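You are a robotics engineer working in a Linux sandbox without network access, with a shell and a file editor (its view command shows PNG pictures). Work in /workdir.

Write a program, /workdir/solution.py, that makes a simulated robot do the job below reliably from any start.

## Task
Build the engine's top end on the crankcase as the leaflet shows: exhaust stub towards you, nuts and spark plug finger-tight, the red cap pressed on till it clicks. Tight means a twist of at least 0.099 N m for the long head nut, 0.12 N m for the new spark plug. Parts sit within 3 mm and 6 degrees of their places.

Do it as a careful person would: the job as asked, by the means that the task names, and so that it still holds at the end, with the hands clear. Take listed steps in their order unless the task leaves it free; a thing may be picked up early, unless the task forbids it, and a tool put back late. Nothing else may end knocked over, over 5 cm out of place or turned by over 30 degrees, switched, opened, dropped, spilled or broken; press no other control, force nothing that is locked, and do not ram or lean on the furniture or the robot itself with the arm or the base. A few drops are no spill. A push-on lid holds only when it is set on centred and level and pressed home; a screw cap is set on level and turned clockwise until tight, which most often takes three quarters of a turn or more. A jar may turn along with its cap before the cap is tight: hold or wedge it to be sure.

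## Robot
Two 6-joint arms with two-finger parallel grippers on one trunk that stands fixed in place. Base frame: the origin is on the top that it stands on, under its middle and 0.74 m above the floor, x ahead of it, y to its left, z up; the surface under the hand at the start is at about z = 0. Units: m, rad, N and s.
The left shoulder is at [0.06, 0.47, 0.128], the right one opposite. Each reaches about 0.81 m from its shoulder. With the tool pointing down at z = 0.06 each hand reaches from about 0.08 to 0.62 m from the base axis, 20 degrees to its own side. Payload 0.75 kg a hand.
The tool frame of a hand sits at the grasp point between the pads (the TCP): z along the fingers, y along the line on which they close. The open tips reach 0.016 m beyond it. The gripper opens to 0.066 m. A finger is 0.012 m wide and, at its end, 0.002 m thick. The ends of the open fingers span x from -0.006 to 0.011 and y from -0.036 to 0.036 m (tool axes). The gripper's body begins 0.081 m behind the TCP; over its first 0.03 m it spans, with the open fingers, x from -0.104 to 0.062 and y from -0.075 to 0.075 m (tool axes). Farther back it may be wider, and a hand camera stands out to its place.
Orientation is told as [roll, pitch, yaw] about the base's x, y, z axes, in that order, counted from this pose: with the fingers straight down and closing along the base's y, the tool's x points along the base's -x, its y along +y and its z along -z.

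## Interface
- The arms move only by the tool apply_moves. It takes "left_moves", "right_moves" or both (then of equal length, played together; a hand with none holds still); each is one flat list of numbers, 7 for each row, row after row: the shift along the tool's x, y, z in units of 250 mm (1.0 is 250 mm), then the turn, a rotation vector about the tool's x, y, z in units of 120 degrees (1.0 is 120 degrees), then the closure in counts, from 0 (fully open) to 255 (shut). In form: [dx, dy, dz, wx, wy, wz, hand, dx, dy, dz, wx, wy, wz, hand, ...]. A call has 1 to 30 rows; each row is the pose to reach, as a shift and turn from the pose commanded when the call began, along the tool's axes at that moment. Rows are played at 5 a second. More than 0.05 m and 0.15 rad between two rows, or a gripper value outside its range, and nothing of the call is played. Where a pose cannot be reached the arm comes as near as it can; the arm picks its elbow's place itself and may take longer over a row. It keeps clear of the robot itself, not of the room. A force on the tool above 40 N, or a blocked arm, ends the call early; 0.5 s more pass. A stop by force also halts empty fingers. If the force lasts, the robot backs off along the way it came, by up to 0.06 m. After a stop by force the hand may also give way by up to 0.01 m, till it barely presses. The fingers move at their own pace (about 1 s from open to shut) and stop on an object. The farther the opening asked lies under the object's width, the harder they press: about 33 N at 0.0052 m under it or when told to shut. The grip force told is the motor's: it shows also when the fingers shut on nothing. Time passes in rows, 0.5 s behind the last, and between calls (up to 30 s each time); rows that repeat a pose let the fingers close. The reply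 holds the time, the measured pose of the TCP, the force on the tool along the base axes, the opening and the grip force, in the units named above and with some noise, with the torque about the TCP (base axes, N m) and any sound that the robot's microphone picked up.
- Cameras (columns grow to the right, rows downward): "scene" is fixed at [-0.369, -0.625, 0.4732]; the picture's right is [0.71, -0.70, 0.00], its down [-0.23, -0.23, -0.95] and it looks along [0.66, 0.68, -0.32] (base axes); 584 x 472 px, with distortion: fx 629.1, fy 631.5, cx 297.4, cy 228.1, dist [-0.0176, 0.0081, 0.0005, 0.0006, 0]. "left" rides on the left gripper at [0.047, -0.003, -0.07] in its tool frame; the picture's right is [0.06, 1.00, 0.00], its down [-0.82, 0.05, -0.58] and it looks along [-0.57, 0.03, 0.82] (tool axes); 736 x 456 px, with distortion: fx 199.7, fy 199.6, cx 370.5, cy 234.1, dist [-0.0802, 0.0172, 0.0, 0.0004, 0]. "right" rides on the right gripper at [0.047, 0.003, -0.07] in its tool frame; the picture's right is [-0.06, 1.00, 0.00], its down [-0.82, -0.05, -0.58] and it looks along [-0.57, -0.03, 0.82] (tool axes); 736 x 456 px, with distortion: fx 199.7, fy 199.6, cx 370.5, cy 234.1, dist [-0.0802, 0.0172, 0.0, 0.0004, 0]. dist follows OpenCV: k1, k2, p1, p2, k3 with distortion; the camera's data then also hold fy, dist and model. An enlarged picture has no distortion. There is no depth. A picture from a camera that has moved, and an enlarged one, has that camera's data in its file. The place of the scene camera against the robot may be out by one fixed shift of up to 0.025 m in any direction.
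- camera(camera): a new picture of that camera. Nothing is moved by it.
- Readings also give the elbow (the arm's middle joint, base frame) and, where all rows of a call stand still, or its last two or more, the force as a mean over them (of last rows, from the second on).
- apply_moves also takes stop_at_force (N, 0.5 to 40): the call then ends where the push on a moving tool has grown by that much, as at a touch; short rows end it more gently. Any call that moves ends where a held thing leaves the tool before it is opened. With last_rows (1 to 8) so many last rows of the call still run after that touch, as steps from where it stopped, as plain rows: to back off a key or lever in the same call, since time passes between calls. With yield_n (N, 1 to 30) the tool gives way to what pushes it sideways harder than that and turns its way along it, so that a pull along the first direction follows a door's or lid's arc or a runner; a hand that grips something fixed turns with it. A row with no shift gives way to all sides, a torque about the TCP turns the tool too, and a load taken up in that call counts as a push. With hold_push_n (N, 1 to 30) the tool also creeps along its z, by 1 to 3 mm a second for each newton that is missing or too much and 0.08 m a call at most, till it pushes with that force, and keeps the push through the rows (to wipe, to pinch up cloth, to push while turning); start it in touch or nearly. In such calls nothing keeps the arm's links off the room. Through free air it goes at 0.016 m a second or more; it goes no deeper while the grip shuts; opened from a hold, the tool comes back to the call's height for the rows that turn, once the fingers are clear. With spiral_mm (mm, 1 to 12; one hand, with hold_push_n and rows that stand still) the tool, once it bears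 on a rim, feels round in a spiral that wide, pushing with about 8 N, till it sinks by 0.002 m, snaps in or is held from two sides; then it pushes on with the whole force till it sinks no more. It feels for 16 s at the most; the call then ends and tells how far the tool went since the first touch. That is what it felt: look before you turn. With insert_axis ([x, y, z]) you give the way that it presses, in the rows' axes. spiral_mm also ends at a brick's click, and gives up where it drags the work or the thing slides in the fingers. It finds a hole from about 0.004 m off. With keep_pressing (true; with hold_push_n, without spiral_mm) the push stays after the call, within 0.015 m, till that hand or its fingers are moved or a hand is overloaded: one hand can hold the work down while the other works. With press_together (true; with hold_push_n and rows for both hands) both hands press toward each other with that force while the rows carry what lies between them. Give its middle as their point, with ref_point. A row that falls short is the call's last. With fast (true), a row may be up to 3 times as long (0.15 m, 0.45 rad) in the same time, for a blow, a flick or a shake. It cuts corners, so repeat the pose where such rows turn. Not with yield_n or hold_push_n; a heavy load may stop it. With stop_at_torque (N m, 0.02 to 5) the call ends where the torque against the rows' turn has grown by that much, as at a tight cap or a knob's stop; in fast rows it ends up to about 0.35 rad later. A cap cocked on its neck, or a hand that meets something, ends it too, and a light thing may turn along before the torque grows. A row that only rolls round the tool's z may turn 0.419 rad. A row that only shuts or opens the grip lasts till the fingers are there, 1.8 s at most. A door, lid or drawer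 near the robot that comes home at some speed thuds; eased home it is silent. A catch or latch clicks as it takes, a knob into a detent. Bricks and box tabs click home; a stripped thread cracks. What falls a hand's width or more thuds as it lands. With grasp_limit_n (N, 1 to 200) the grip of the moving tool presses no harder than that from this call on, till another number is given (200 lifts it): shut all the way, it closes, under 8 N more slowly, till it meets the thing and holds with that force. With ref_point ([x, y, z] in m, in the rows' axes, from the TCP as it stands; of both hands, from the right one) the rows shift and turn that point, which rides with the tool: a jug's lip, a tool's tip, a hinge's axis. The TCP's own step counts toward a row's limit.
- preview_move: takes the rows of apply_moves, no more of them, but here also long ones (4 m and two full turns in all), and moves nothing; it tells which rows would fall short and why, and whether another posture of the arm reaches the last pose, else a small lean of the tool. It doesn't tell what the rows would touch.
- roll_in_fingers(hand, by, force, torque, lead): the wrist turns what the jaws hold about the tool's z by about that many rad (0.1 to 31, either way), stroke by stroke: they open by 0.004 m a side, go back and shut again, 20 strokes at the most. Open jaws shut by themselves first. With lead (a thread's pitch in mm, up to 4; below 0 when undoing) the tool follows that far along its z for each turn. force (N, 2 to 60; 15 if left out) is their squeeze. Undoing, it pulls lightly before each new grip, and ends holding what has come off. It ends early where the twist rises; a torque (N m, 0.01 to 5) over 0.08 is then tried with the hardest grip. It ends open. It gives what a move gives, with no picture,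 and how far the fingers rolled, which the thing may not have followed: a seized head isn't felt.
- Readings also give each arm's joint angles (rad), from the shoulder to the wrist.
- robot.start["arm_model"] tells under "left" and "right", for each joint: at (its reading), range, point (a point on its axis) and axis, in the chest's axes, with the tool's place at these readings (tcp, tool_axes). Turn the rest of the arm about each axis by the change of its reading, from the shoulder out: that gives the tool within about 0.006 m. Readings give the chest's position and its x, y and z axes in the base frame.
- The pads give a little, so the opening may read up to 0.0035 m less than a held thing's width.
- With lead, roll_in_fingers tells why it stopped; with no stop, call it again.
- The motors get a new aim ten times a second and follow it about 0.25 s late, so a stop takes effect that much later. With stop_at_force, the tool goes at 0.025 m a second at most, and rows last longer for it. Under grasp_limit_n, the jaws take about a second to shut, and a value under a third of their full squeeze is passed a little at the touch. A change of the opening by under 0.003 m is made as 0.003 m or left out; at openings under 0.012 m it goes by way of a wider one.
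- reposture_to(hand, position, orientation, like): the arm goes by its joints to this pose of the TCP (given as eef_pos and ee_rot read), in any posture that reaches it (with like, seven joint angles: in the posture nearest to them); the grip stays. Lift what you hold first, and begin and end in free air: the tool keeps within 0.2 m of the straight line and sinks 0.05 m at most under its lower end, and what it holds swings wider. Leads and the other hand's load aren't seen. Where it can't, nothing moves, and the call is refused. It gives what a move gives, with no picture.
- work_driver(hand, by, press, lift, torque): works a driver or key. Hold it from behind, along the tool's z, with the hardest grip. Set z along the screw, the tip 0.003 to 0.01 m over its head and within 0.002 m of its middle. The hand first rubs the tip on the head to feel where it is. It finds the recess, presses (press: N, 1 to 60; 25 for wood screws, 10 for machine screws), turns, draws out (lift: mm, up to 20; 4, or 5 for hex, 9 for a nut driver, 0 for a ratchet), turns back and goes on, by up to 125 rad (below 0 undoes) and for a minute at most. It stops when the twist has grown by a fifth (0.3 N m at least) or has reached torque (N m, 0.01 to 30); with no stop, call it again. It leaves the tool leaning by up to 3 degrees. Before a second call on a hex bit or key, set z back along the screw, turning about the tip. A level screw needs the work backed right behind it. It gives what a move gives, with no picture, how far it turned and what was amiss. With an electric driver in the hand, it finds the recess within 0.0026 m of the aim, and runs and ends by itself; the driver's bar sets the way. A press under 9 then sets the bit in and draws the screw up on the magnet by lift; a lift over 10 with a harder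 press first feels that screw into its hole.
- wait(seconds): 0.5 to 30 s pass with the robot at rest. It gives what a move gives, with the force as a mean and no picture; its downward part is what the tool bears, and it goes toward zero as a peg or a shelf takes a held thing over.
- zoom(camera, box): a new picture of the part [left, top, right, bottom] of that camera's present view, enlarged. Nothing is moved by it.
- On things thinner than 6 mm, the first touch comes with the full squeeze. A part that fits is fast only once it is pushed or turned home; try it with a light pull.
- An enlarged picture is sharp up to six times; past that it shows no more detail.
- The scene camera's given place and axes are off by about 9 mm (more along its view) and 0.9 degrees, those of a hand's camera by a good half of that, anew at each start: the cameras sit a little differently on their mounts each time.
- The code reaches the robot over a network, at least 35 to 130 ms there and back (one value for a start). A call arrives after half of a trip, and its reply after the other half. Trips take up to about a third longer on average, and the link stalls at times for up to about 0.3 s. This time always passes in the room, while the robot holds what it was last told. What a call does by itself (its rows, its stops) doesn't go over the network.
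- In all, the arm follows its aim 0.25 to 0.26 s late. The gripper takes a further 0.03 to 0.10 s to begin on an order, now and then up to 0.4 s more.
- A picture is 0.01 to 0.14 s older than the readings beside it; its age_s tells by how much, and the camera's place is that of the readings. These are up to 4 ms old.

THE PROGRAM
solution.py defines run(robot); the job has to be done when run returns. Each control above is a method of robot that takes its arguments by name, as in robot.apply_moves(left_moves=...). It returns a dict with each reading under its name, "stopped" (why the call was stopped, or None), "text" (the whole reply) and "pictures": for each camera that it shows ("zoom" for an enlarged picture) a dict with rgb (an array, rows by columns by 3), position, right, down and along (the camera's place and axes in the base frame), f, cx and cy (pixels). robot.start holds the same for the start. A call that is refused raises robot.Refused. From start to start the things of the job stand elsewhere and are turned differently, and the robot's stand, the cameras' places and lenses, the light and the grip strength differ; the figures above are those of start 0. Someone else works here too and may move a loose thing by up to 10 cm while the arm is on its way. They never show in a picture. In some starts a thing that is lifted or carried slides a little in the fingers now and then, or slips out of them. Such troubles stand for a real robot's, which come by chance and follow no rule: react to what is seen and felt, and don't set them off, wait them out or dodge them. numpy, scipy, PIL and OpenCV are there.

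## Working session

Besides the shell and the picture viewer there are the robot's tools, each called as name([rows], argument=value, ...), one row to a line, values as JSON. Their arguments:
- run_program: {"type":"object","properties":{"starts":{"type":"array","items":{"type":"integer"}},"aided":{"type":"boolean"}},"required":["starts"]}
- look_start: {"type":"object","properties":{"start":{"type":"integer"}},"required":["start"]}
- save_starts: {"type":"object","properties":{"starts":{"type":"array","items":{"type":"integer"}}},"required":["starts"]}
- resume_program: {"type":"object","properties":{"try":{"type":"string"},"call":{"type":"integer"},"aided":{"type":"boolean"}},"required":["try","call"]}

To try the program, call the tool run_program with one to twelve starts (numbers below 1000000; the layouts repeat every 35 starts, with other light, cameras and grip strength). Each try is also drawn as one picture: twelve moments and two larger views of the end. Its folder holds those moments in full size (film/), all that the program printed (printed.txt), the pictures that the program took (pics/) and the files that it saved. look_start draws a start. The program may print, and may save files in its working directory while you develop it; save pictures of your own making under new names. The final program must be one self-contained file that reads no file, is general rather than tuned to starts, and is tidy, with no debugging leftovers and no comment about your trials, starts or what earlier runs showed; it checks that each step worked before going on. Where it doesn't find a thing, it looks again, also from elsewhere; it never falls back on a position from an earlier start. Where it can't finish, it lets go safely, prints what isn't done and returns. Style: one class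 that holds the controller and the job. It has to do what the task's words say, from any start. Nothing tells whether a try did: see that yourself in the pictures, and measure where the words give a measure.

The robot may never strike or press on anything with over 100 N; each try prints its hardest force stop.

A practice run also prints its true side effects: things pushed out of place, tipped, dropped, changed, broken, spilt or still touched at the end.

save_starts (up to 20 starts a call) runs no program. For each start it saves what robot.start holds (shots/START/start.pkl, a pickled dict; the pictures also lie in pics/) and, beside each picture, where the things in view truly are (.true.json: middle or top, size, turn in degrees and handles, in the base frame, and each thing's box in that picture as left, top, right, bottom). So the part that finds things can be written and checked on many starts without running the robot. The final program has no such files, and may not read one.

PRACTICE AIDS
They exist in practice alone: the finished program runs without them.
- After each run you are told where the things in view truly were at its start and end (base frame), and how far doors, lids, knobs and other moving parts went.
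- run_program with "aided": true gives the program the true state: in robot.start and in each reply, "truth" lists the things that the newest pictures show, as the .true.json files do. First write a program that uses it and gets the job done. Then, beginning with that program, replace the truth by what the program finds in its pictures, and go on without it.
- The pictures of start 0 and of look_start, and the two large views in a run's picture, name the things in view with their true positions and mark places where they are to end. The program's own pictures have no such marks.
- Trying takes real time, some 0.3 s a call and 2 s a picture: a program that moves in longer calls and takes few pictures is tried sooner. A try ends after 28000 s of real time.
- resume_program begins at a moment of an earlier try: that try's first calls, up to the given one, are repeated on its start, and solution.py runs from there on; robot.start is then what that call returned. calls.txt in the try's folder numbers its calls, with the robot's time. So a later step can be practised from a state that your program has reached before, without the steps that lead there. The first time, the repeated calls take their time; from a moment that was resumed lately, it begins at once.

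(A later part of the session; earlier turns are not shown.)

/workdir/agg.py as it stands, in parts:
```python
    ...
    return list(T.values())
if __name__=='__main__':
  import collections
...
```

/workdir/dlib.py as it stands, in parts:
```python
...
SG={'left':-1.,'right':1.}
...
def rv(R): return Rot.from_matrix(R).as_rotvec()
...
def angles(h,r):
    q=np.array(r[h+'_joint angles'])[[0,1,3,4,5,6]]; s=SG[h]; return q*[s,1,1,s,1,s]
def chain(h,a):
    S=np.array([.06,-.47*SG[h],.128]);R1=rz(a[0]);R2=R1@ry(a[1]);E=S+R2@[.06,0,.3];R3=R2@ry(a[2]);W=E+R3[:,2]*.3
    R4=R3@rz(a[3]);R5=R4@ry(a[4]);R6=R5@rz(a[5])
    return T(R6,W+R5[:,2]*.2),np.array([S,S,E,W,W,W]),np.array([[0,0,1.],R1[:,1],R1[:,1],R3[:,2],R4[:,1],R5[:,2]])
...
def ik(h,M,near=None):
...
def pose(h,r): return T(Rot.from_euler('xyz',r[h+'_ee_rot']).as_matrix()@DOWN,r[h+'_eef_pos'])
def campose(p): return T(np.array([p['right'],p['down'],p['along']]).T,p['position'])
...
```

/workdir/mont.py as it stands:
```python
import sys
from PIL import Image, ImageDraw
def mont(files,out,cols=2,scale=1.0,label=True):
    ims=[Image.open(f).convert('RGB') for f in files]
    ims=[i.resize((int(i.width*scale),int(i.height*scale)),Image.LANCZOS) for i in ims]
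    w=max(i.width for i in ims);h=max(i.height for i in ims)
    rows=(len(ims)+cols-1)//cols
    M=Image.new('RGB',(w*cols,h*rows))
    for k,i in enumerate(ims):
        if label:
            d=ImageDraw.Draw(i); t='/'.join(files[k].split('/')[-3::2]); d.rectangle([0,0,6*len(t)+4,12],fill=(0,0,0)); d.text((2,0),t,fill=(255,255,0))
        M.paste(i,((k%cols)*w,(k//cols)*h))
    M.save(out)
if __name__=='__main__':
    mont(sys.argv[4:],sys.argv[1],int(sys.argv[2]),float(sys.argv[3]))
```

```bash
cd /workdir; ls runs runs/005_start0; ls runs/005_start0/pics | head -8; ls runs/005_start0/pics | wc -l; cat runs/005_start0/log.txt; stat -c '%Y %n' runs/005_start0/*; cat > an1.py <<'E'
from dlib import *
np.set_printoptions(precision=4,suppress=True,linewidth=200)
for run in ('005_start0','005_start35'):
  L=pickle.load(open(f'runs/{run}/log.pkl','rb'))
  for h in SG:
    for tag in ('raw','dither'):
        E=[];Q=[]
        for d in L:
            if d['kind']=='cam' and d['cam']==h and d['tag']==tag:
                r=d['reading'];M=pose(h,r);C=d['cmd'][h]
                E.append(np.r_[M[:3,3]-C[:3,3],rv(M[:3,:3]@C[:3,:3].T)]);Q.append(ik(h,M)-ik(h,C))
        E=np.array(E);Q=np.array(Q)
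        print(run,h,tag,len(E),'\n  cart mean',E.mean(0),'sd',E.std(0),'\n  joint mean',Q.mean(0),'sd',Q.std(0))
E
python3 an1.py
```

```text
runs:
001_start0
004_start0
004_start105
004_start35
004_start70
005_start0
005_start14
005_start35

runs/005_start0:
calls.txt
film
film.png
log.pkl
log.txt
pics
printed.txt
solution.py
000_left.json
000_left.png
000_right.json
000_right.png
000_scene.json
000_scene.png
005_left.json
005_left.png
198
0 runs/005_start0/calls.txt
1798757255 runs/005_start0/film
0 runs/005_start0/film.png
1798757242 runs/005_start0/log.pkl
1798756851 runs/005_start0/log.txt
1798757235 runs/005_start0/pics
1798756851 runs/005_start0/printed.txt
1798756851 runs/005_start0/solution.py
005_start0 left raw 36 
  cart mean [-0.0004  0.0016 -0.0004 -0.0074  0.0017  0.001 ] sd [0.0015 0.0021 0.003  0.0088 0.007  0.0039] 
  joint mean [ 0.0065 -0.0046  0.0063 -0.0076  0.0002  0.006 ] sd [0.0096 0.0117 0.0066 0.0115 0.0063 0.0115]
005_start0 left dither 12 
  cart mean [-0.0005  0.002  -0.0005 -0.0076  0.0018  0.0009] sd [0.0012 0.001  0.0012 0.0054 0.005  0.0021] 
  joint mean [ 0.0055 -0.0063  0.0074 -0.0089  0.0025  0.0072] sd [0.0147 0.0059 0.0024 0.0092 0.0102 0.0089]
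005_start0 right raw 36 
  cart mean [ 0.0004 -0.0006 -0.001  -0.0013  0.0019 -0.0001] sd [0.0017 0.0023 0.004  0.0094 0.0073 0.0038] 
  joint mean [-0.002   0.002   0.0016  0.0012  0.0022 -0.0023] sd [0.0044 0.0131 0.0076 0.0074 0.0058 0.0063]
005_start0 right dither 12 
  cart mean [ 0.     -0.0004 -0.001   0.0005  0.0013 -0.0027] sd [0.001  0.0009 0.001  0.0068 0.0027 0.0015] 
  joint mean [-0.0031  0.0009  0.0014  0.0031  0.0002 -0.0012] sd [0.0053 0.0047 0.0044 0.01   0.0028 0.0075]
005_start35 left raw 36 
  cart mean [-0.0005  0.0019 -0.0003 -0.007   0.0021  0.001 ] sd [0.0017 0.002  0.0032 0.0095 0.0076 0.0038] 
  joint mean [ 0.0065 -0.0048  0.0062 -0.0076  0.0013  0.0062] sd [0.0109 0.0116 0.007  0.011  0.0073 0.0126]
005_start35 left dither 12 
  cart mean [-0.0003  0.0016 -0.0008 -0.0068  0.0029  0.0013] sd [0.0012 0.0009 0.0014 0.0069 0.0052 0.0025] 
  joint mean [ 0.0054 -0.0046  0.0059 -0.0088  0.0023  0.006 ] sd [0.0117 0.0069 0.0042 0.009  0.0081 0.0087]
005_start35 right raw 36 
  cart mean [ 0.0002 -0.0005 -0.0007 -0.0007  0.0028  0.0014] sd [0.002  0.0022 0.0038 0.01   0.0074 0.0047] 
  joint mean [-0.0023  0.0022  0.0005  0.0029  0.003  -0.0037] sd [0.0056 0.0134 0.0082 0.0088 0.0067 0.0067]
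005_start35 right dither 12 
  cart mean [-0.0002 -0.0001 -0.0008  0.0027  0.0022  0.0018] sd [0.0007 0.001  0.0013 0.0062 0.0035 0.0022] 
  joint mean [-0.0045  0.0005  0.0015  0.0092  0.0005 -0.0082] sd [0.0078 0.0032 0.0023 0.0172 0.0051 0.0158]
```

```bash
cd /workdir; python3 mont.py v/a.png 3 0.8 $(ls runs/005_start0/pics/*_right.png | awk 'NR%6==2' | head -9); cat > sfm.py <<'E'
import sys,cv2,pickle,numpy as np
from dlib import *
from scipy.optimize import least_squares
from scipy.sparse import lil_matrix
def load(run):
    L=pickle.load(open(f'runs/{run}/log.pkl','rb'));V=[]
    for i,d in enumerate(L):
        if d['kind']=='cam' and d['cam'] in SG:
            h=d['cam'];p=d['pics'][h]
            V.append(dict(h=h,p=p,C=campose(p),r=d['reading'],tag=d['tag'],file=f"runs/{run}/pics/{d['n']:03d}_{h}.png",cmd=d['cmd'][h],n=d['n']))
    return V
def K(p): return np.array([[p['f'],0,p['cx']],[0,p.get('fy',p['f']),p['cy']],[0,0,1]])
def proj(p,C,P):
    Q=(P-C[:3,3])@C[:3,:3];z=np.maximum(Q[...,2],1e-3);u=Q[...,0]/z;v=Q[...,1]/z
    k1,k2,p1,p2,_=p.get('dist',[0]*5);r2=u*u+v*v;s=1+k1*r2+k2*r2*r2
    return np.stack([(u*s+2*p1*u*v+p2*(r2+2*u*u))*p['f']+p['cx'],(v*s+p1*(r2+2*v*v)+2*p2*u*v)*p.get('fy',p['f'])+p['cy']],-1)
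def norm(p,uv):
    return cv2.undistortPointsIter(np.array(uv,float).reshape(-1,1,2),K(p),np.array(p.get('dist',[0]*5),float),None,None,(3,50,1e-9)).reshape(-1,2)
E
cat > an2.py <<'E'
from sfm import *
V=load('005_start0');tiles=[]
for v in V[48:][1::6][:6]:
    im=cv2.imread(v['file']);res=.0012
    X,Y=np.meshgrid(np.arange(.62,0,-res),np.arange(.25,-.5,-res),indexing='ij')
    uv=proj(v['p'],v['C'],np.stack([X,Y,0*X],-1)).astype('f4')
    o=cv2.remap(im,uv[...,0],uv[...,1],cv2.INTER_CUBIC);tiles.append(np.clip(o*1.5,0,255).astype('u1'))
cv2.imwrite('v/b.png',np.vstack([np.hstack(tiles[:3]),np.hstack(tiles[3:])]))
E
python3 an2.py
```

```text
[ WARN:0@0.262] global loadsave.cpp:275 findDecoder imread_('runs/005_start0/pics/117_right.png'): can't open/read file: check file path/integrity
[ WARN:0@0.305] global loadsave.cpp:275 findDecoder imread_('runs/005_start0/pics/131_right.png'): can't open/read file: check file path/integrity
[ WARN:0@0.321] global loadsave.cpp:275 findDecoder imread_('runs/005_start0/pics/144_right.png'): can't open/read file: check file path/integrity
[ WARN:0@0.365] global loadsave.cpp:275 findDecoder imread_('runs/005_start0/pics/171_right.png'): can't open/read file: check file path/integrity
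[ WARN:0@0.381] global loadsave.cpp:275 findDecoder imread_('runs/005_start0/pics/183_right.png'): can't open/read file: check file path/integrity
Traceback (most recent call last):
  File "/workdir/an2.py", line 8, in <module>
    cv2.imwrite('v/b.png',np.vstack([np.hstack(tiles[:3]),np.hstack(tiles[3:])]))
                                                          ~~~~~~~~~^^^^^^^^^^^
ValueError: all the input arrays must have same number of dimensions, but the array at index 0 has 3 dimension(s) and the array at index 1 has 2 dimension(s)
```

View /workdir/v/a.png

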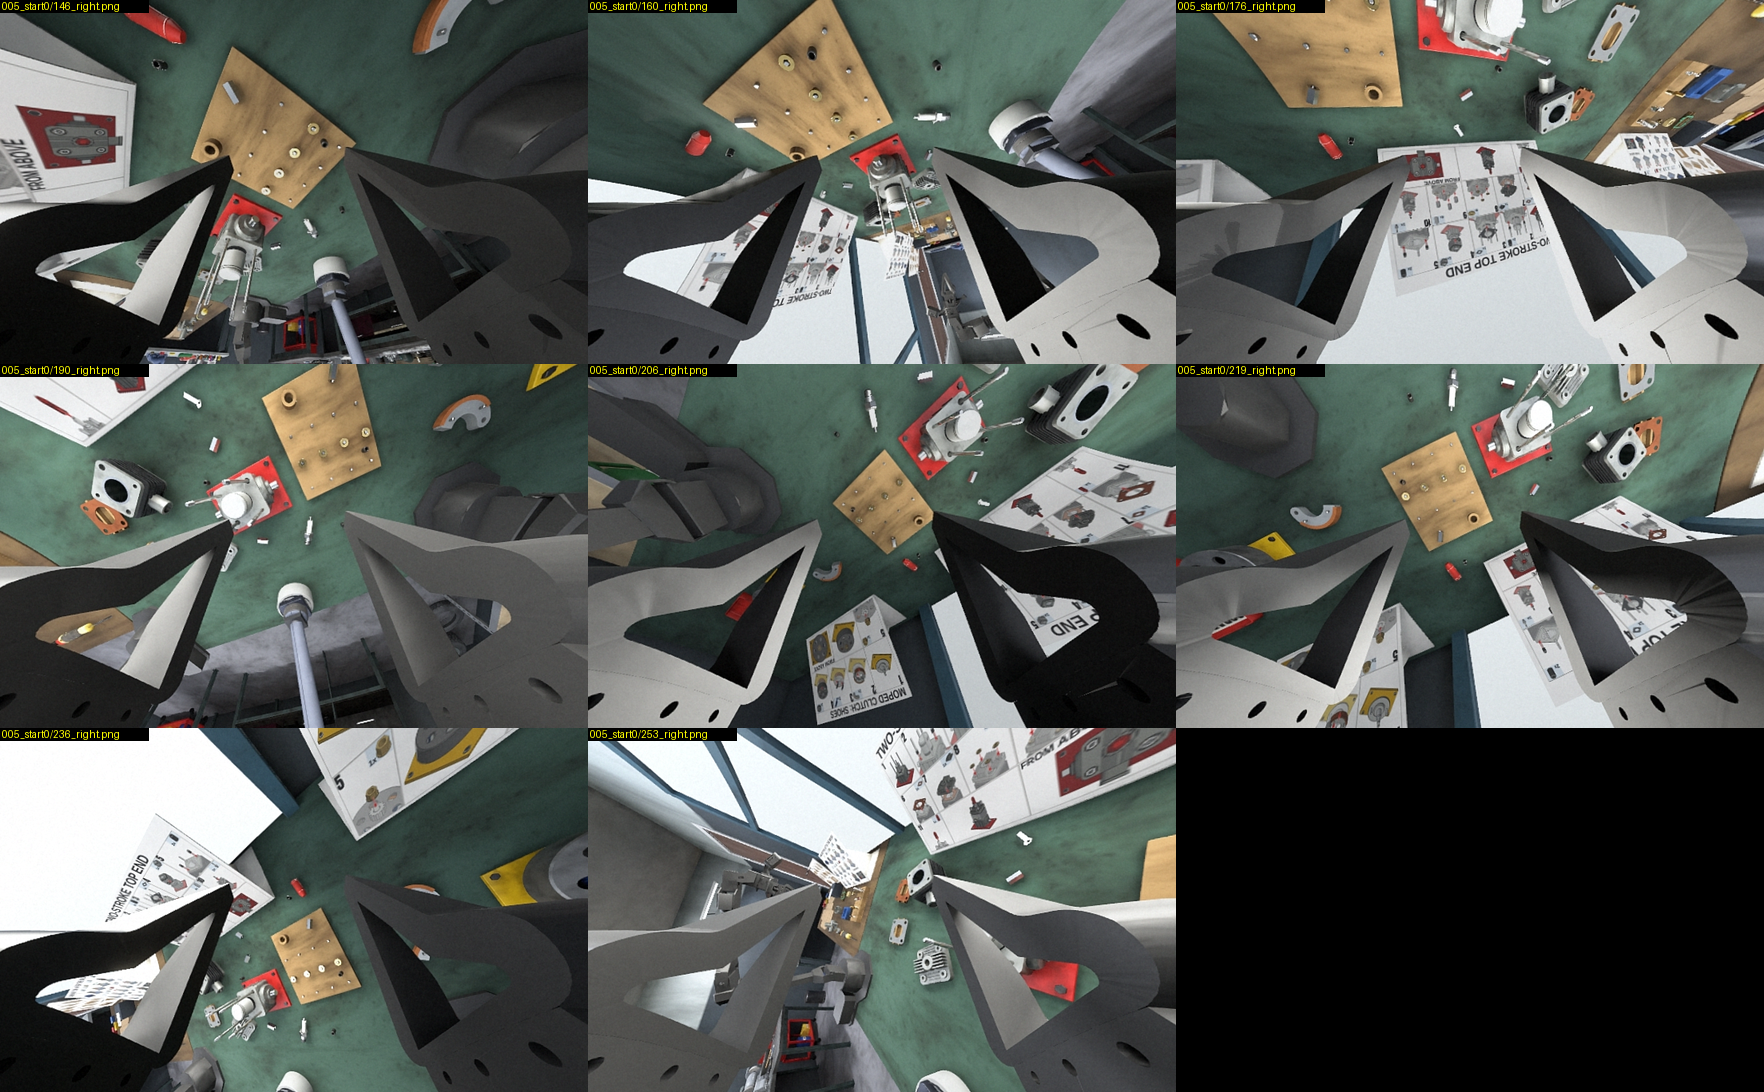

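View /workdir/v/b.png

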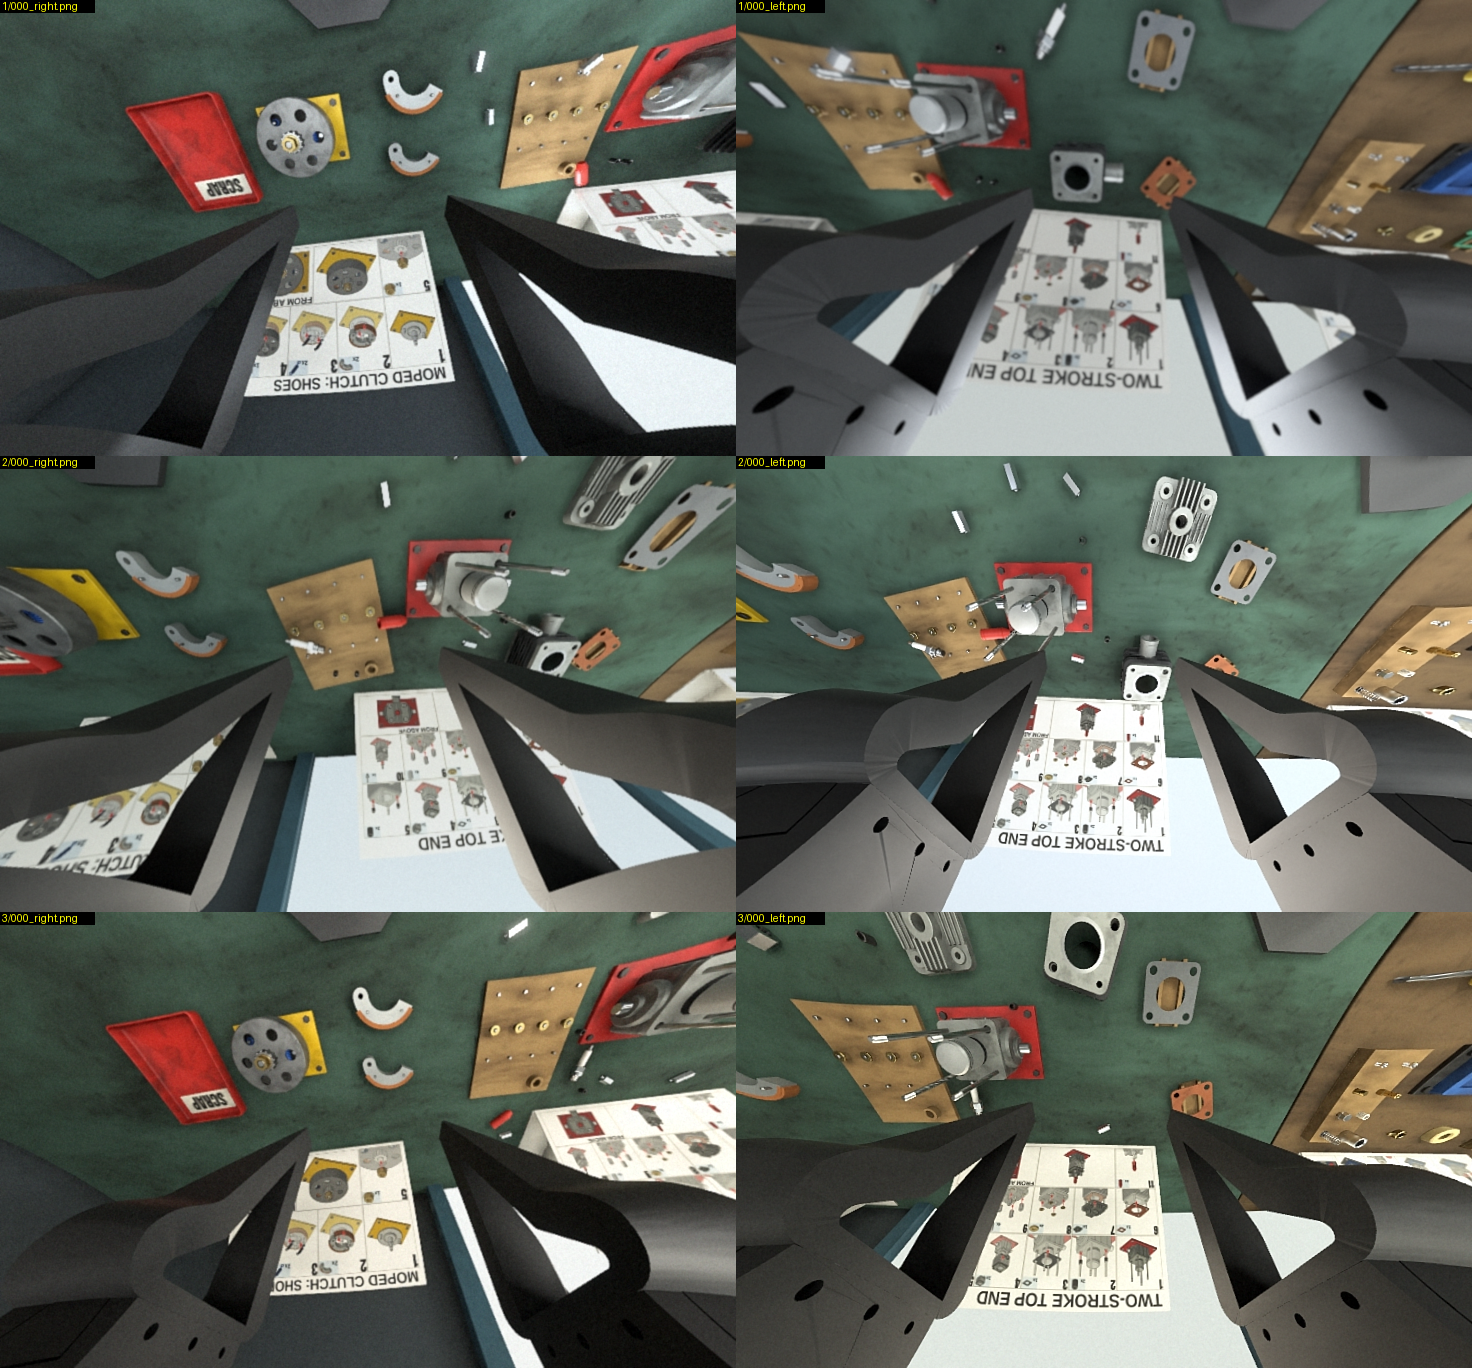

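```bash
cd /workdir; python3 - <<'E'
s=open('sfm.py').read()
s=s.replace("""    L=pickle.load(open(f'runs/{run}/log.pkl','rb'));V=[]
    for i,d in enumerate(L):
        if d['kind']=='cam' and d['cam'] in SG:
            h=d['cam'];p=d['pics'][h]
            V.append(dict(h=h,p=p,C=campose(p),r=d['reading'],tag=d['tag'],file=f"runs/{run}/pics/{d['n']:03d}_{h}.png",cmd=d['cmd'][h],n=d['n']))
""","""    import glob
    L=pickle.load(open(f'runs/{run}/log.pkl','rb'));V=[]
    F=sorted([f for f in glob.glob(f'runs/{run}/pics/*.png') if '/000_' not in f],key=lambda f:int(f.split('/')[-1].split('_')[0]))
    P=[d for d in L if d['kind'] in('cam','zoom')]
    assert len(F)==len(P),(len(F),len(P))
    for f,d in zip(F,P):
        h=d['cam'];p=list(d['pics'].values())[0]
        V.append(dict(h=h,p=p,C=campose(p),r=d['reading'],tag=d['tag'],file=f,cmd=d['cmd'].get(h),n=d['n'],kind=d['kind']))
""")
open('sfm.py','w').write(s)
E
python3 an2.py
```

```text
(no output)
```

View /workdir/v/b.png

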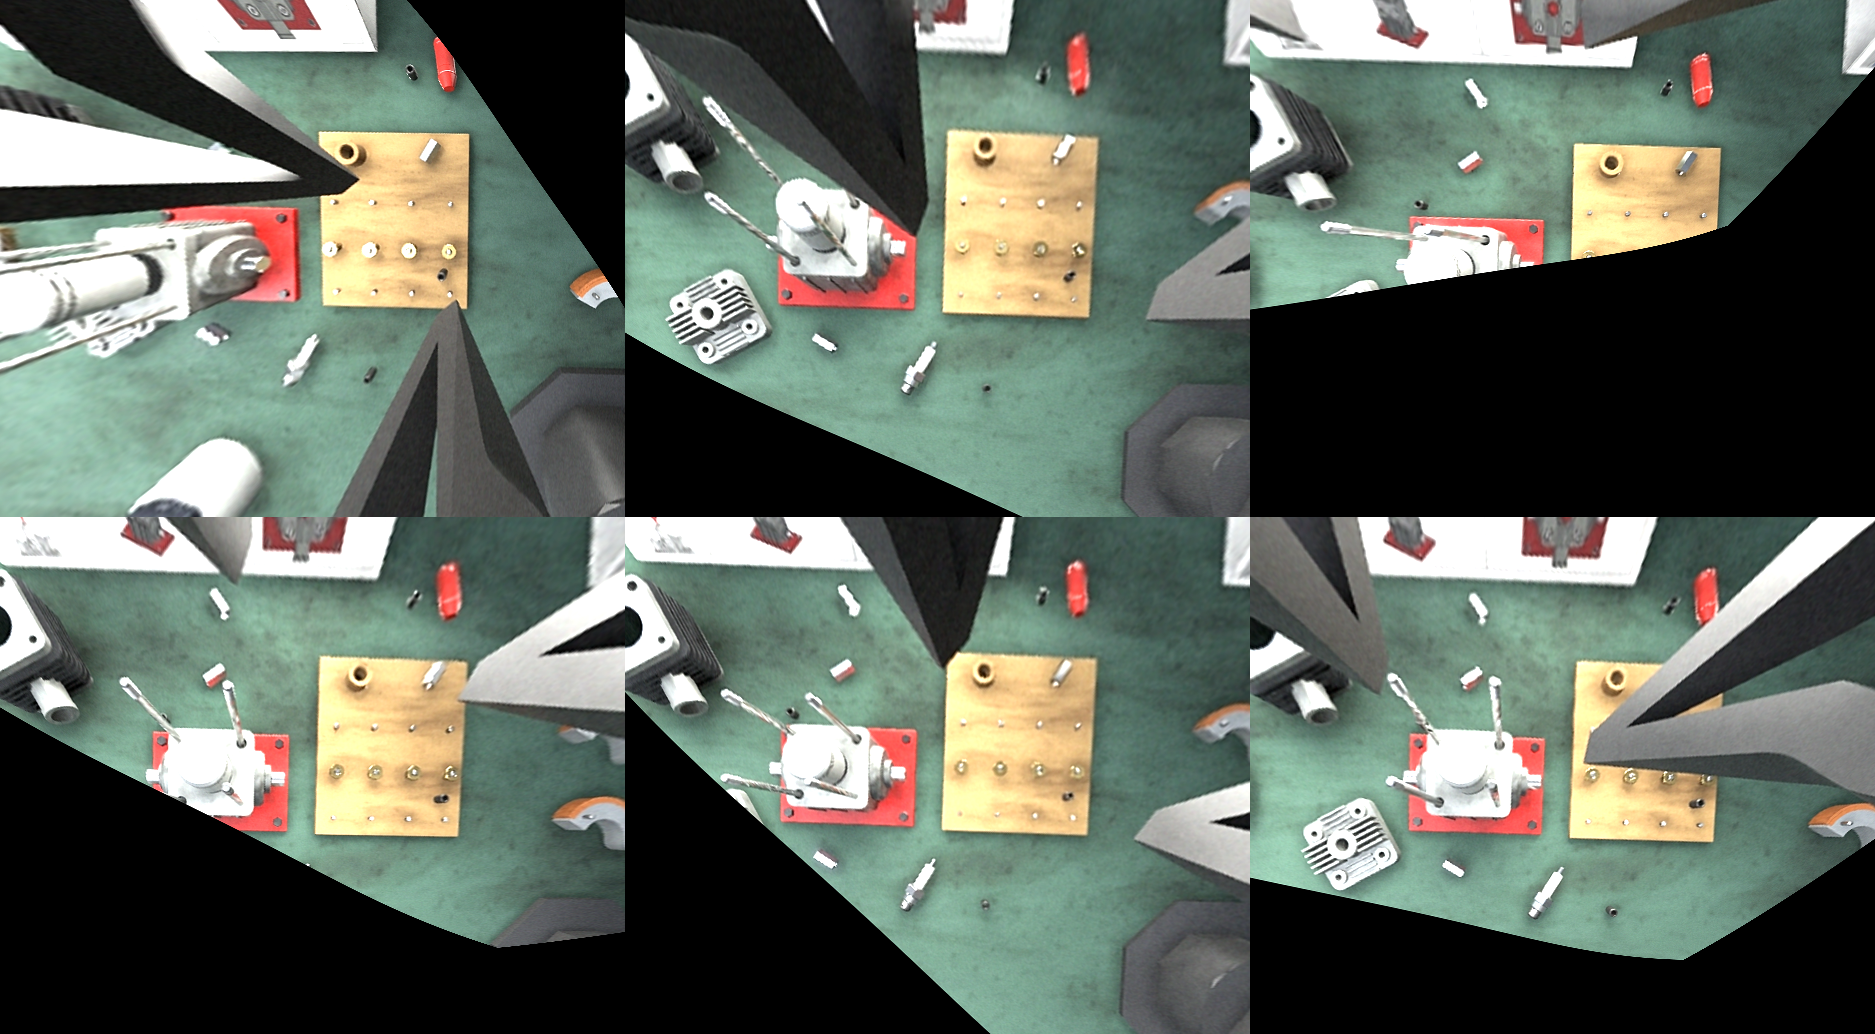

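```bash
cd /workdir; cat > ba.py <<'E'
from sfm import *
import scipy.sparse as sp
np.set_printoptions(precision=2,suppress=True,linewidth=200)
res=.0015;X0,Y0=.66,.62
X,Y=np.meshgrid(np.arange(X0,-.06,-res),np.arange(Y0,-.62,-res),indexing='ij');G=np.stack([X,Y,0*X],-1)
def green(rgb):
    f=cv2.GaussianBlur(rgb.astype('f4'),(0,0),1.0)+4
    m=((f[...,1]/f[...,0]>1.15)&(f[...,1]/f[...,2]>1.04)&(f[...,1]/f[...,2]<1.6)).astype('u1')
    return cv2.erode(m,np.ones((5,5),'u1'))
def ortho(v):
    C=v['E'];Q=(G-C[:3,3])@C[:3,:3]
    uv=proj(v['p'],C,G).astype('f4');d=np.linalg.norm(Q,axis=-1)
    ok=(Q[...,2]>.4*d)&(C[2,3]/d>.42)
    g=cv2.remap(v['g'],uv[...,0],uv[...,1],cv2.INTER_LINEAR);m=cv2.remap(v['m'],uv[...,0],uv[...,1],cv2.INTER_NEAREST)*ok
    m=m.astype('f4');b=lambda s:cv2.GaussianBlur(g*m,(0,0),s)/(cv2.GaussianBlur(m,(0,0),s)+1e-4)
    o=np.clip(b(1.2)-b(6),-.12,.12)*m
    return o,m,C[2,3]/d**2*np.maximum(d/np.maximum(Q[...,2],1e-3),1)**.5
def match(V,rad):
    O=[ortho(v) for v in V];w=16;obs=[];pts=[]
    full=[cv2.blur(o[1],(2*w+1,2*w+1)) for o in O]
    for i in range(w+rad+1,X.shape[0]-w-rad-1,20):
        for j in range(w+rad+1,X.shape[1]-w-rad-1,20):
            c=[k for k in range(len(V)) if full[k][i,j]>.8]
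            if len(c)<3: continue
            k0=max(c,key=lambda k:O[k][2][i,j]*full[k][i,j]**4);t=O[k0][0][i-w:i+w+1,j-w:j+w+1];ob=[(k0,i,j)]
            for k in c:
                if k==k0: continue
                s=cv2.matchTemplate(O[k][0][i-w-rad:i+w+rad+1,j-w-rad:j+w+rad+1],t,cv2.TM_CCOEFF_NORMED)
                a,b=np.unravel_index(s.argmax(),s.shape)
                if s[a,b]<.55 or not(0<a<2*rad and 0<b<2*rad): continue
                da=.5*(s[a-1,b]-s[a+1,b])/(s[a-1,b]-2*s[a,b]+s[a+1,b]);db=.5*(s[a,b-1]-s[a,b+1])/(s[a,b-1]-2*s[a,b]+s[a,b+1])
                ob.append((k,i+a-rad+da,j+b-rad+db))
            if len(ob)<3: continue
            for k,a,b in ob:
                P=np.array([X0-a*res,Y0-b*res,0]);d=(P-V[k]['E'][:3,3])@V[k]['E'][:3,:3];obs.append((k,len(pts),*(d/np.linalg.norm(d))))
            pts.append(G[i,j,:2])
    return np.array(obs),np.array(pts)
def solve(V,obs,pts,sig):
    k=obs[:,0].astype(int);j=obs[:,1].astype(int);n=len(V);N=len(obs)
    for it in range(12):
        E=np.array([v['E'] for v in V]);d=np.einsum('nij,nj->ni',E[k,:3,:3],obs[:,2:]);c=E[k,:3,3];t=-c[:,2]/d[:,2];r=d*t[:,None]
        e=(c+r)[:,:2]-pts[j];A=np.zeros((N,2,3));A[:,0,0]=A[:,1,1]=1;A[:,:,2]=-d[:,:2]/d[:,2:]
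        Jw=np.cross(r[:,None,:],A);s=max(sig,.01*.6**it);w=1/sig/np.sqrt(1+(e**2).sum(1)/s**2)
        val=np.concatenate([A,Jw,-np.tile(np.eye(2),(N,1,1))],2)*w[:,None,None]
        col=np.concatenate([k[:,None]*6+np.arange(6),n*6+j[:,None]*2+np.arange(2)],1)
        J=sp.csr_matrix((val.ravel(),(np.repeat(np.arange(2*N),8),np.repeat(col[:,None],2,1).ravel())),shape=(2*N,n*6+2*len(pts)))
        H=(J.T@J).toarray();g=J.T@(e*w[:,None]).ravel();W=np.tile([1/.02**2]*3+[1/.1**2]*3,n)
        pe=np.concatenate([np.r_[v['E'][:3,3]-v['C'][:3,3],rv(v['E'][:3,:3]@v['C'][:3,:3].T)] for v in V])
        H[np.arange(n*6),np.arange(n*6)]+=W;g[:n*6]+=W*pe;x=-np.linalg.solve(H+np.eye(len(H)),g)
        for i,v in enumerate(V): v['E']=T(ex(x[i*6+3:i*6+6])@v['E'][:3,:3],v['E'][:3,3]+x[i*6:i*6+3])
        pts+=x[n*6:].reshape(-1,2)
    en=np.linalg.norm(e,axis=1)
    for i,v in enumerate(V): v['cnt']=int(((k==i)&(en<.0015)).sum());v['H']=H[i*6:i*6+6,i*6:i*6+6]
    print(len(pts),N,'median',np.median(en)*1e3,'inl',(en<.0015).mean(),flush=True)
if __name__=='__main__':
    run=sys.argv[1];V=load(run)
    for v in V:
        rgb=cv2.imread(v['file'])[...,::-1];v['g']=np.log(rgb.astype('f4').mean(-1)+5);v['m']=green(rgb);v['E']=v['C'].copy()
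    for rad,sig in((24,.002),(14,.001),(6,.0006),(4,.0005)):
        obs,pts=match(V,rad);solve(V,obs,pts,sig)
    for v in V: del v['g'],v['m']
    pickle.dump(V,open(f'runs/{run}/ba.pkl','wb'))
E
export OMP_NUM_THREADS=1; time (python3 ba.py 005_start0 & python3 ba.py 005_start14; wait); python3 ba.py 005_start35; cat > an3.py <<'E'
from sfm import *
np.set_printoptions(precision=1,suppress=True,linewidth=200)
V=pickle.load(open('runs/005_start0/ba.pkl','rb'))
for v in V[48:]:
    h=v['h'];M=pose(h,v['r']);D=v['E']@inv(v['C']);Mt=D@M
    print(v['tag'][0],v['cnt'],'q',np.round(angles(h,v['r'])*57.3).astype(int),'dp',(Mt[:3,3]-M[:3,3])*1e3,'dR',rv(D[:3,:3])*57.3,'tool',rv(M[:3,:3].T@Mt[:3,:3])*57.3)
E
python3 an3.py
```

```text
205 3310 median 0.5806912223147067 inl 0.881570996978852
480 10155 median 0.5396236786813041 inl 0.8593796159527326
201 3940 median 0.5111231144349706 inl 0.883248730964467
423 11766 median 0.4840459224911371 inl 0.8661397246302907
210 4033 median 0.484774907527939 inl 0.8755269030498388
427 11436 median 0.45432484936352296 inl 0.8768800279818119
206 3907 median 0.4762909260300923 inl 0.8651138981315587
411 10139 median 0.42515039889709383 inl 0.8901272314823947
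484 9107 median 0.5190295685178345 inl 0.8818491270451301
410 11194 median 0.4620135113532571 inl 0.8916383777023406
418 11182 median 0.43644502917026357 inl 0.9001073153282061
391 9902 median 0.42599561141136033 inl 0.8959806099777823
r 54 q [ 33  -3 104  -1  78 -95] dp [-22.8  37.2 -28. ] dR [1.  2.8 0.7] tool [-1.6 -2.5 -0.7]
d 54 q [ 33  -2 105  -1  78 -95] dp [-23.   37.1 -27. ] dR [1.  2.9 0.7] tool [-1.7 -2.6 -0.7]
r 71 q [ 39  11  68 -21 107  74] dp [ -8.1  23.8 -38.9] dR [0.3 3.7 0.5] tool [ 1.8  2.8 -1.6]
r 107 q [ 56   6  73  -5  89 -14] dp [ -5.8  21.5 -40.6] dR [-0.6  2.6  1.2] tool [-2.4  1.3 -1. ]
r 162 q [ 15 -21  94   0 105 -13] dp [ -1.6  57.5 -45.5] dR [1.4 2.5 1.6] tool [-2.4  1.5 -1.6]
d 158 q [ 15 -21  95   0 106 -12] dp [ -1.2  57.6 -45.4] dR [1.4 2.4 1.6] tool [-2.4  1.5 -1.6]
r 46 q [ 33 -28 128  22  64 -39] dp [ -0.4  45.2 -23.6] dR [1.  1.8 1.3] tool [-2.4 -0.1 -0.3]
r 96 q [ 67  -4  81  -1 103  87] dp [ 17.6  15.5 -42.1] dR [-1.   2.7  1.5] tool [ 1.9  2.2 -1.5]
r 142 q [ 56  14  55  -6 106 -66] dp [-14.4  16.7 -45.3] dR [-0.4  2.9  1.6] tool [-2.6 -1.2 -1.6]
d 146 q [ 56  15  54  -6 107 -66] dp [-14.7  16.1 -44.7] dR [-0.4  2.9  1.5] tool [-2.6 -1.3 -1.6]
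r 101 q [ 68 -27 103 -25 106 -10] dp [  5.8  40.6 -48.9] dR [-1.2  3.1  0.5] tool [-2.5  1.7 -1.5]
r 105 q [65  1 78 -2 86 -8] dp [  2.8  19.1 -39.9] dR [-0.9  2.3  1.4] tool [-2.2  1.4 -1. ]
r 95 q [49  5 78  2 70 39] dp [ -1.5  17.4 -36.4] dR [-0.7  2.1  1.1] tool [ 0.   2.4 -0.4]
d 96 q [49  6 78  2 70 39] dp [ -2.   16.8 -35.8] dR [-0.6  2.1  1.1] tool [ 0.   2.5 -0.4]
r 105 q [58  6 74  0 82 95] dp [  7.2   6.1 -39.4] dR [-0.9  2.4  1.3] tool [ 2.2  1.7 -0.8]
r 129 q [ 18 -27 103  22 115 -49] dp [  0.2  53.7 -37.1] dR [1.9 1.9 2.2] tool [-2.7 -0.6 -2.1]
r 114 q [ 64   8  71  -9  86 -33] dp [ -5.4  15.4 -41.8] dR [-1.   2.5  1.1] tool [-2.7  0.4 -0.9]
d 111 q [ 64   8  71 -10  86 -32] dp [ -5.3  14.8 -41.7] dR [-1.   2.5  1.1] tool [-2.7  0.5 -0.9]
r 139 q [ 67  14  59 -13 106 -94] dp [ -9.6   5.1 -43. ] dR [-0.9  3.   1.1] tool [-1.7 -2.4 -1.6]
r 65 q [ 65  13  67 -16  94  87] dp [  8.8   5.8 -37.4] dR [-1.4  2.8  0.7] tool [ 2.2  2.1 -1.1]
r 81 q [ 51 -12  98 -14  70  50] dp [  2.6  25.7 -37.9] dR [-0.9  2.5  0.4] tool [ 0.7  2.6 -0.3]
d 82 q [ 50 -12  98 -14  70  50] dp [  2.1  25.7 -38.5] dR [-0.9  2.4  0.4] tool [ 0.6  2.5 -0.3]
r 62 q [  22  -15  117    8   81 -103] dp [-17.1  47.9 -25.4] dR [1.7 2.6 1. ] tool [-1.4 -2.9 -0.9]
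r 118 q [ 49 -18  95  -4 100  -7] dp [  0.6  40.  -43.3] dR [-0.1  2.8  1.3] tool [-2.3  1.6 -1.4]
r 102 q [ 53  -1  72   2 105  94] dp [  9.   15.4 -45.8] dR [-0.5  2.8  1.8] tool [ 2.2  2.  -1.5]
d 97 q [ 54  -1  71   2 105  95] dp [  8.9  14.8 -45.4] dR [-0.5  2.8  1.8] tool [ 2.2  1.9 -1.6]
r 180 q [ 58  25  37  23 117  95] dp [ 13.2   2.3 -46. ] dR [-0.2  2.1  2.7] tool [ 1.9  1.8 -2.1]
r 45 q [ 50 -21 121 -17  70  14] dp [  1.3  38.8 -32.3] dR [-0.7  2.5 -0. ] tool [-1.2  2.3 -0.3]
r 137 q [ 60   8  67  -4 102  17] dp [  2.7  20.  -41.3] dR [-0.7  2.7  1.4] tool [-1.3  2.4 -1.4]
d 141 q [ 60   9  66  -4 102  17] dp [  2.7  19.7 -41. ] dR [-0.7  2.7  1.4] tool [-1.4  2.4 -1.5]
r 139 q [ 32  11  63  17 106  59] dp [ -5.6  24.7 -42.6] dR [0.8 2.3 2.2] tool [ 0.6  2.7 -1.7]
r 97 q [60 12 71  5 83 74] dp [  9.3   6.3 -35.7] dR [-0.7  2.4  1.4] tool [ 1.3  2.4 -0.8]
r 0 q [  -6  -28  147   92   70 -105] dp [ 0. -0.  0.] dR [0. 0. 0.] tool [-0.  0.  0.]
d 0 q [  -6  -29  147   92   70 -105] dp [0. 0. 0.] dR [-0.  0. -0.] tool [ 0.  0. -0.]
r 100 q [ 23   4 104  80  60 102] dp [-14.8  21.2 -36.4] dR [ 2.3 -0.6  1.3] tool [ 2.   1.6 -0.8]
r 29 q [ 19 -32 131  31  36 -53] dp [ -6.8  49.5 -29.1] dR [0.8 1.  1.2] tool [-1.7 -0.1  0.3]
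r 129 q [  22  -28  110  -15   56 -120] dp [-18.6  44.5 -56.2] dR [0.1 2.6 0.4] tool [-1.2 -2.3 -0.1]
d 135 q [  23  -27  109  -15   56 -120] dp [-19.   44.2 -56.4] dR [0.1 2.6 0.4] tool [-1.2 -2.3 -0.1]
r 62 q [ 43 -46 132 -28  63  32] dp [  7.8  48.  -35.7] dR [-0.8  2.5 -0.4] tool [ 0.2  2.7 -0.1]
r 122 q [ 78 -11 115 -57  23 -98] dp [ 19.7   0.4 -47.6] dR [-1.4  0.4 -2.2] tool [-2.5 -0.7  0.6]
r 67 q [ 44 -28 122 -34  61  48] dp [  2.2  38.3 -35.3] dR [-0.9  2.6 -0.9] tool [ 0.9  2.7 -0.1]
d 69 q [ 44 -29 123 -34  61  48] dp [  2.8  39.  -35.3] dR [-0.9  2.6 -0.9] tool [ 1.   2.8 -0.1]
r 125 q [  74  -13  123 -101   22  -17] dp [ 16.1   9.5 -40.2] dR [-0.1 -0.5 -2.9] tool [-1.5  2.5  0.4]
r 61 q [ 43 -27 118  36  46 -48] dp [ -1.1  32.  -31.3] dR [0.6 1.1 1.6] tool [-2.  -0.3  0. ]
r 73 q [  21  -43  136  -11   27 -148] dp [ -6.8  41.5 -52.5] dR [-0.2  2.4 -0.2] tool [-0.8 -2.2  0.4]
d 66 q [  20  -44  136  -10   26 -149] dp [ -6.7  41.8 -52.4] dR [-0.2  2.3 -0.2] tool [-0.8 -2.2  0.4]
r 43 q [ 55 -14 113  30  26 -35] dp [ -0.4  20.9 -30.3] dR [-0.2  1.1  1. ] tool [-1.4  0.6  0.4]
r 64 q [ -9 -33 131  71  42 132] dp [-10.7  54.6 -45.3] dR [ 0.8 -0.6  1.7] tool [ 2.  -0.2 -0.2]
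real	0m29.179s
user	0m46.126s
sys	0m6.504s
```

```bash
cd /workdir; cat > an4.py <<'E'
from sfm import *
np.set_printoptions(precision=2,suppress=True,linewidth=200)
def grav(h,a):
    M,P,A=chain(h,a);E,W=P[2],P[3]
    ms=[(1,.8,(P[1]+E)/2),(2,.7,(E+W)/2),(4,1.0,W+M[:3,2]*.085),(5,.1,W+M[:3,2]*.09-M[:3,0]*.06)]
    return np.array([sum(m*np.cross(c-P[j],[0,0,-9.81])@A[j] for k,m,c in ms if max(k,4 if k>=4 else k)>=j or (k==5)) for j in range(6)])
def run(name,mode):
    V=[v for v in pickle.load(open(f'runs/{name}/ba.pkl','rb')) if v['cnt']>50]
    for v in V:
        h=v['h'];v['a']=angles(h,v['r']);v['tau']=grav(h,v['a']);v['M']=pose(h,v['r'])
    X={h:np.mean([inv(v['M'])@v['C'] for v in V if v['h']==h],0) for h in SG}
    X={h:T(Rot.from_matrix(X[h][:3,:3]).as_matrix(),X[h][:3,3]) for h in SG}
    for v in V:
        v['M']=v['C']@inv(X[v['h']]);v['a']=ik(v['h'],v['M'],v['a']) if ik(v['h'],v['M'],v['a']) is not None else v['a']
        v['dir']=np.tanh((ik(v['h'],v['cmd'],v['a'])-v['a'])/.004)
    def f(x,out=False):
        R=[]
        for v in V:
            p=x[4:].reshape(2,-1)[int(v['h']=='right')]
            a=v['a']+p[:6]+p[6:12]*v['tau']*('k' in mode)+p[18:24]*np.tanh(v['tau']/.05)*('b' in mode)+p[24:30]*v['dir']*('d' in mode)
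            M=fk(v['h'],a)
            if 'p' in mode: 
                D=M[:3,3]-v['M'][:3,3];M[:3,3]=M[:3,3]+p[30]*D+p[31:34]
            C=M@X[v['h']]@T(ex(p[15:18]),p[12:15])
            E=T(rz(x[2])@v['E'][:3,:3],rz(x[2])@v['E'][:3,3]*x[3]+[x[0],x[1],0])
            R.append(np.r_[(E@inv(X[v['h']]))[:3,3]-(C@inv(X[v['h']]))[:3,3],rv(E[:3,:3]@C[:3,:3].T)*.15]*1e3)
        if out: return np.array(R)
        return np.r_[np.ravel(R),x[4:]*20,x[:3]*20]
    x=np.zeros(4+68);x[3]=1.14
    s=least_squares(f,x,loss='soft_l1',max_nfev=15);R=f(s.x,True)
    print(name,mode,'gauge',s.x[:4]*[1e3,1e3,57.3,1],'rms pos',np.sqrt((R[:,:3]**2).mean(0)),'rot deg',np.sqrt((R[:,3:]**2).mean(0))/150*57.3,'med',np.median(np.abs(R),0))
    for p in s.x[4:].reshape(2,-1): print('  off',p[:6]*57.3,'k',p[6:12]*57.3,'cam',p[12:15]*1e3,p[15:18]*57.3,'\n     b',p[18:24]*57.3,'d',p[24:30]*57.3,'p',p[30],p[31:]*1e3)
    return V,s.x,R
if __name__=='__main__':
  for mode in sys.argv[2:]: run(sys.argv[1],mode)
E
export OMP_NUM_THREADS=1; time (python3 an4.py 005_start0 o k kbd kbdp > v/o1.txt & python3 an4.py 005_start35 k kbdp > v/o2.txt; wait); cat v/o1.txt v/o2.txt
```

```text
005_start0 o gauge [-35.66  -2.17  -0.07   1.12] rms pos [1.36 0.94 0.99] rot deg [0.42 0.52 0.33] med [0.72 0.53 0.5  0.49 1.08 0.36]
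  off [-0.4  -0.15  0.49  0.99  0.19  0.39] k [ 0.  0. -0. -0.  0.  0.] cam [-1.95 -2.65 -1.35] [-0.41 -0.14  0.39] 
     b [ 0.  0.  0. -0.  0. -0.] d [ 0. -0.  0. -0. -0. -0.] p -1.358635204613276e-19 [ 0.  0. -0.]
  off [-0.48 -0.31  0.61  1.19  1.39 -0.6 ] k [ 0.  0. -0. -0. -0.  0.] cam [4.57 3.62 3.19] [ 0.14  0.5  -0.4 ] 
     b [0. 0. 0. 0. 0. 0.] d [0. 0. 0. 0. 0. 0.] p 0.0 [0. 0. 0.]
005_start0 k gauge [-37.98  -3.92  -0.07   1.13] rms pos [0.92 0.59 0.82] rot deg [0.14 0.22 0.15] med [0.26 0.27 0.3  0.15 0.27 0.11]
  off [-0.82 -0.32  0.13  1.34  0.18  0.19] k [-0.    0.01  0.1   0.07 -0.03  0.  ] cam [-2.1  -2.59 -2.13] [-0.54 -0.24  0.06] 
     b [ 0.  0.  0.  0. -0.  0.] d [-0. -0. -0.  0. -0.  0.] p 2.2926413277415527e-19 [-0.  0.  0.]
  off [-1.27 -0.48  0.34  2.52  2.61 -1.1 ] k [ 0.    0.   -0.06  0.25  0.01 -0.01] cam [4.87 1.8  4.62] [-0.29  0.53 -0.99] 
     b [0. 0. 0. 0. 0. 0.] d [0. 0. 0. 0. 0. 0.] p 0.0 [0. 0. 0.]
005_start0 kbd gauge [-35.65  -1.77  -0.06   1.12] rms pos [1.53 0.83 1.02] rot deg [0.34 0.62 0.39] med [0.66 0.45 0.42 0.42 0.87 0.38]
  off [-0.4  -0.16  0.04  0.93  0.02  0.33] k [-0.   -0.    0.14  0.01 -0.02  0.  ] cam [-1.91 -2.55 -1.64] [-0.44 -0.11  0.33] 
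     b [-0.   -0.06  0.04 -0.04  0.05  0.02] d [ 0.12 -0.03 -0.02  0.21 -0.02 -0.07] p 4.2807379461822125e-18 [0. 0. 0.]
  off [-0.31 -0.05  0.08  1.18  1.03 -0.55] k [-0.   -0.05  0.12 -0.04  0.08 -0.  ] cam [5.03 3.2  3.81] [ 0.13  0.47 -0.36] 
     b [-0.   -0.05  0.08  0.07  0.31 -0.03] d [ 0.15 -0.01  0.01 -0.26  0.05 -0.04] p 0.0 [0. 0. 0.]
005_start0 kbdp gauge [-25.77  -3.37   0.86   1.13] rms pos [0.37 0.36 0.48] rot deg [0.09 0.09 0.05] med [0.25 0.23 0.32 0.09 0.12 0.09]
  off [ 0.1  -0.26  0.18  1.31  0.18  0.18] k [ 0.    0.01  0.05 -0.01  0.01  0.03] cam [-2.13 -2.52 -2.09] [-0.53 -0.23  0.07] 
     b [ 0.   -0.05  0.18  0.    0.02  0.03] d [-0.01 -0.01  0.07  0.04  0.01  0.03] p -0.0006246796287211204 [ 4.35  2.07 -0.27]
  off [ 0.03 -0.21  0.42  2.14  2.3  -0.91] k [ 0.   -0.02 -0.13  0.28  0.14  0.04] cam [4.86 2.91 3.57] [-0.15  0.44 -0.8 ] 
     b [-0.   -0.21  0.42 -0.03 -0.06  0.02] d [-0.03  0.   -0.    0.02  0.02  0.  ] p -0.03961146499270237 [19.96  1.29 -1.29]
005_start35 k gauge [-37.78  -2.37   0.04   1.13] rms pos [2.01 0.99 1.34] rot deg [0.46 0.79 0.5 ] med [0.92 0.59 0.46 0.5  1.21 0.47]
  off [-0.42 -0.06  0.03  0.97  0.04  0.12] k [-0.   -0.02  0.12  0.02 -0.01 -0.  ] cam [ 3.76 -5.13 -6.18] [-0.24  0.38  0.41] 
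     b [-0.  0.  0. -0.  0. -0.] d [ 0. -0. -0. -0. -0.  0.] p -8.887753931669214e-21 [-0.  0.  0.]
  off [-0.26 -0.05  0.08  0.91  0.89 -0.54] k [-0.   -0.07  0.19 -0.05  0.1  -0.  ] cam [-0.01 -1.84 -1.91] [ 0.39  0.43 -0.35] 
     b [0. 0. 0. 0. 0. 0.] d [0. 0. 0. 0. 0. 0.] p 0.0 [0. 0. 0.]
005_start35 kbdp gauge [-27.35  -3.74   0.88   1.13] rms pos [0.43 0.39 0.44] rot deg [0.1  0.09 0.08] med [0.19 0.23 0.29 0.11 0.14 0.12]
  off [-0.05 -0.18  0.14  1.33  0.15 -0.15] k [ 0.    0.    0.05  0.09 -0.12  0.01] cam [ 3.48 -4.97 -7.17] [-0.42  0.4   0.09] 
     b [ 0.   -0.04  0.14 -0.03  0.06  0.07] d [ 0.06 -0.02 -0.01  0.06 -0.01  0.04] p -0.006437864708499068 [ 6.08  1.89 -0.43]
  off [-0.17 -0.23  0.08  2.19  2.49 -1.1 ] k [ 0.   -0.02 -0.01 -0.02  0.21  0.05] cam [ 0.14 -2.47 -1.39] [ 0.41  0.43 -1.01] 
     b [ 0.   -0.23  0.08  0.03 -0.2   0.13] d [ 0.    0.01  0.02 -0.02  0.03  0.04] p -0.05567453164308807 [19.39  1.84 -2.2 ]
real	0m33.597s
user	0m48.490s
sys	0m0.096s
```

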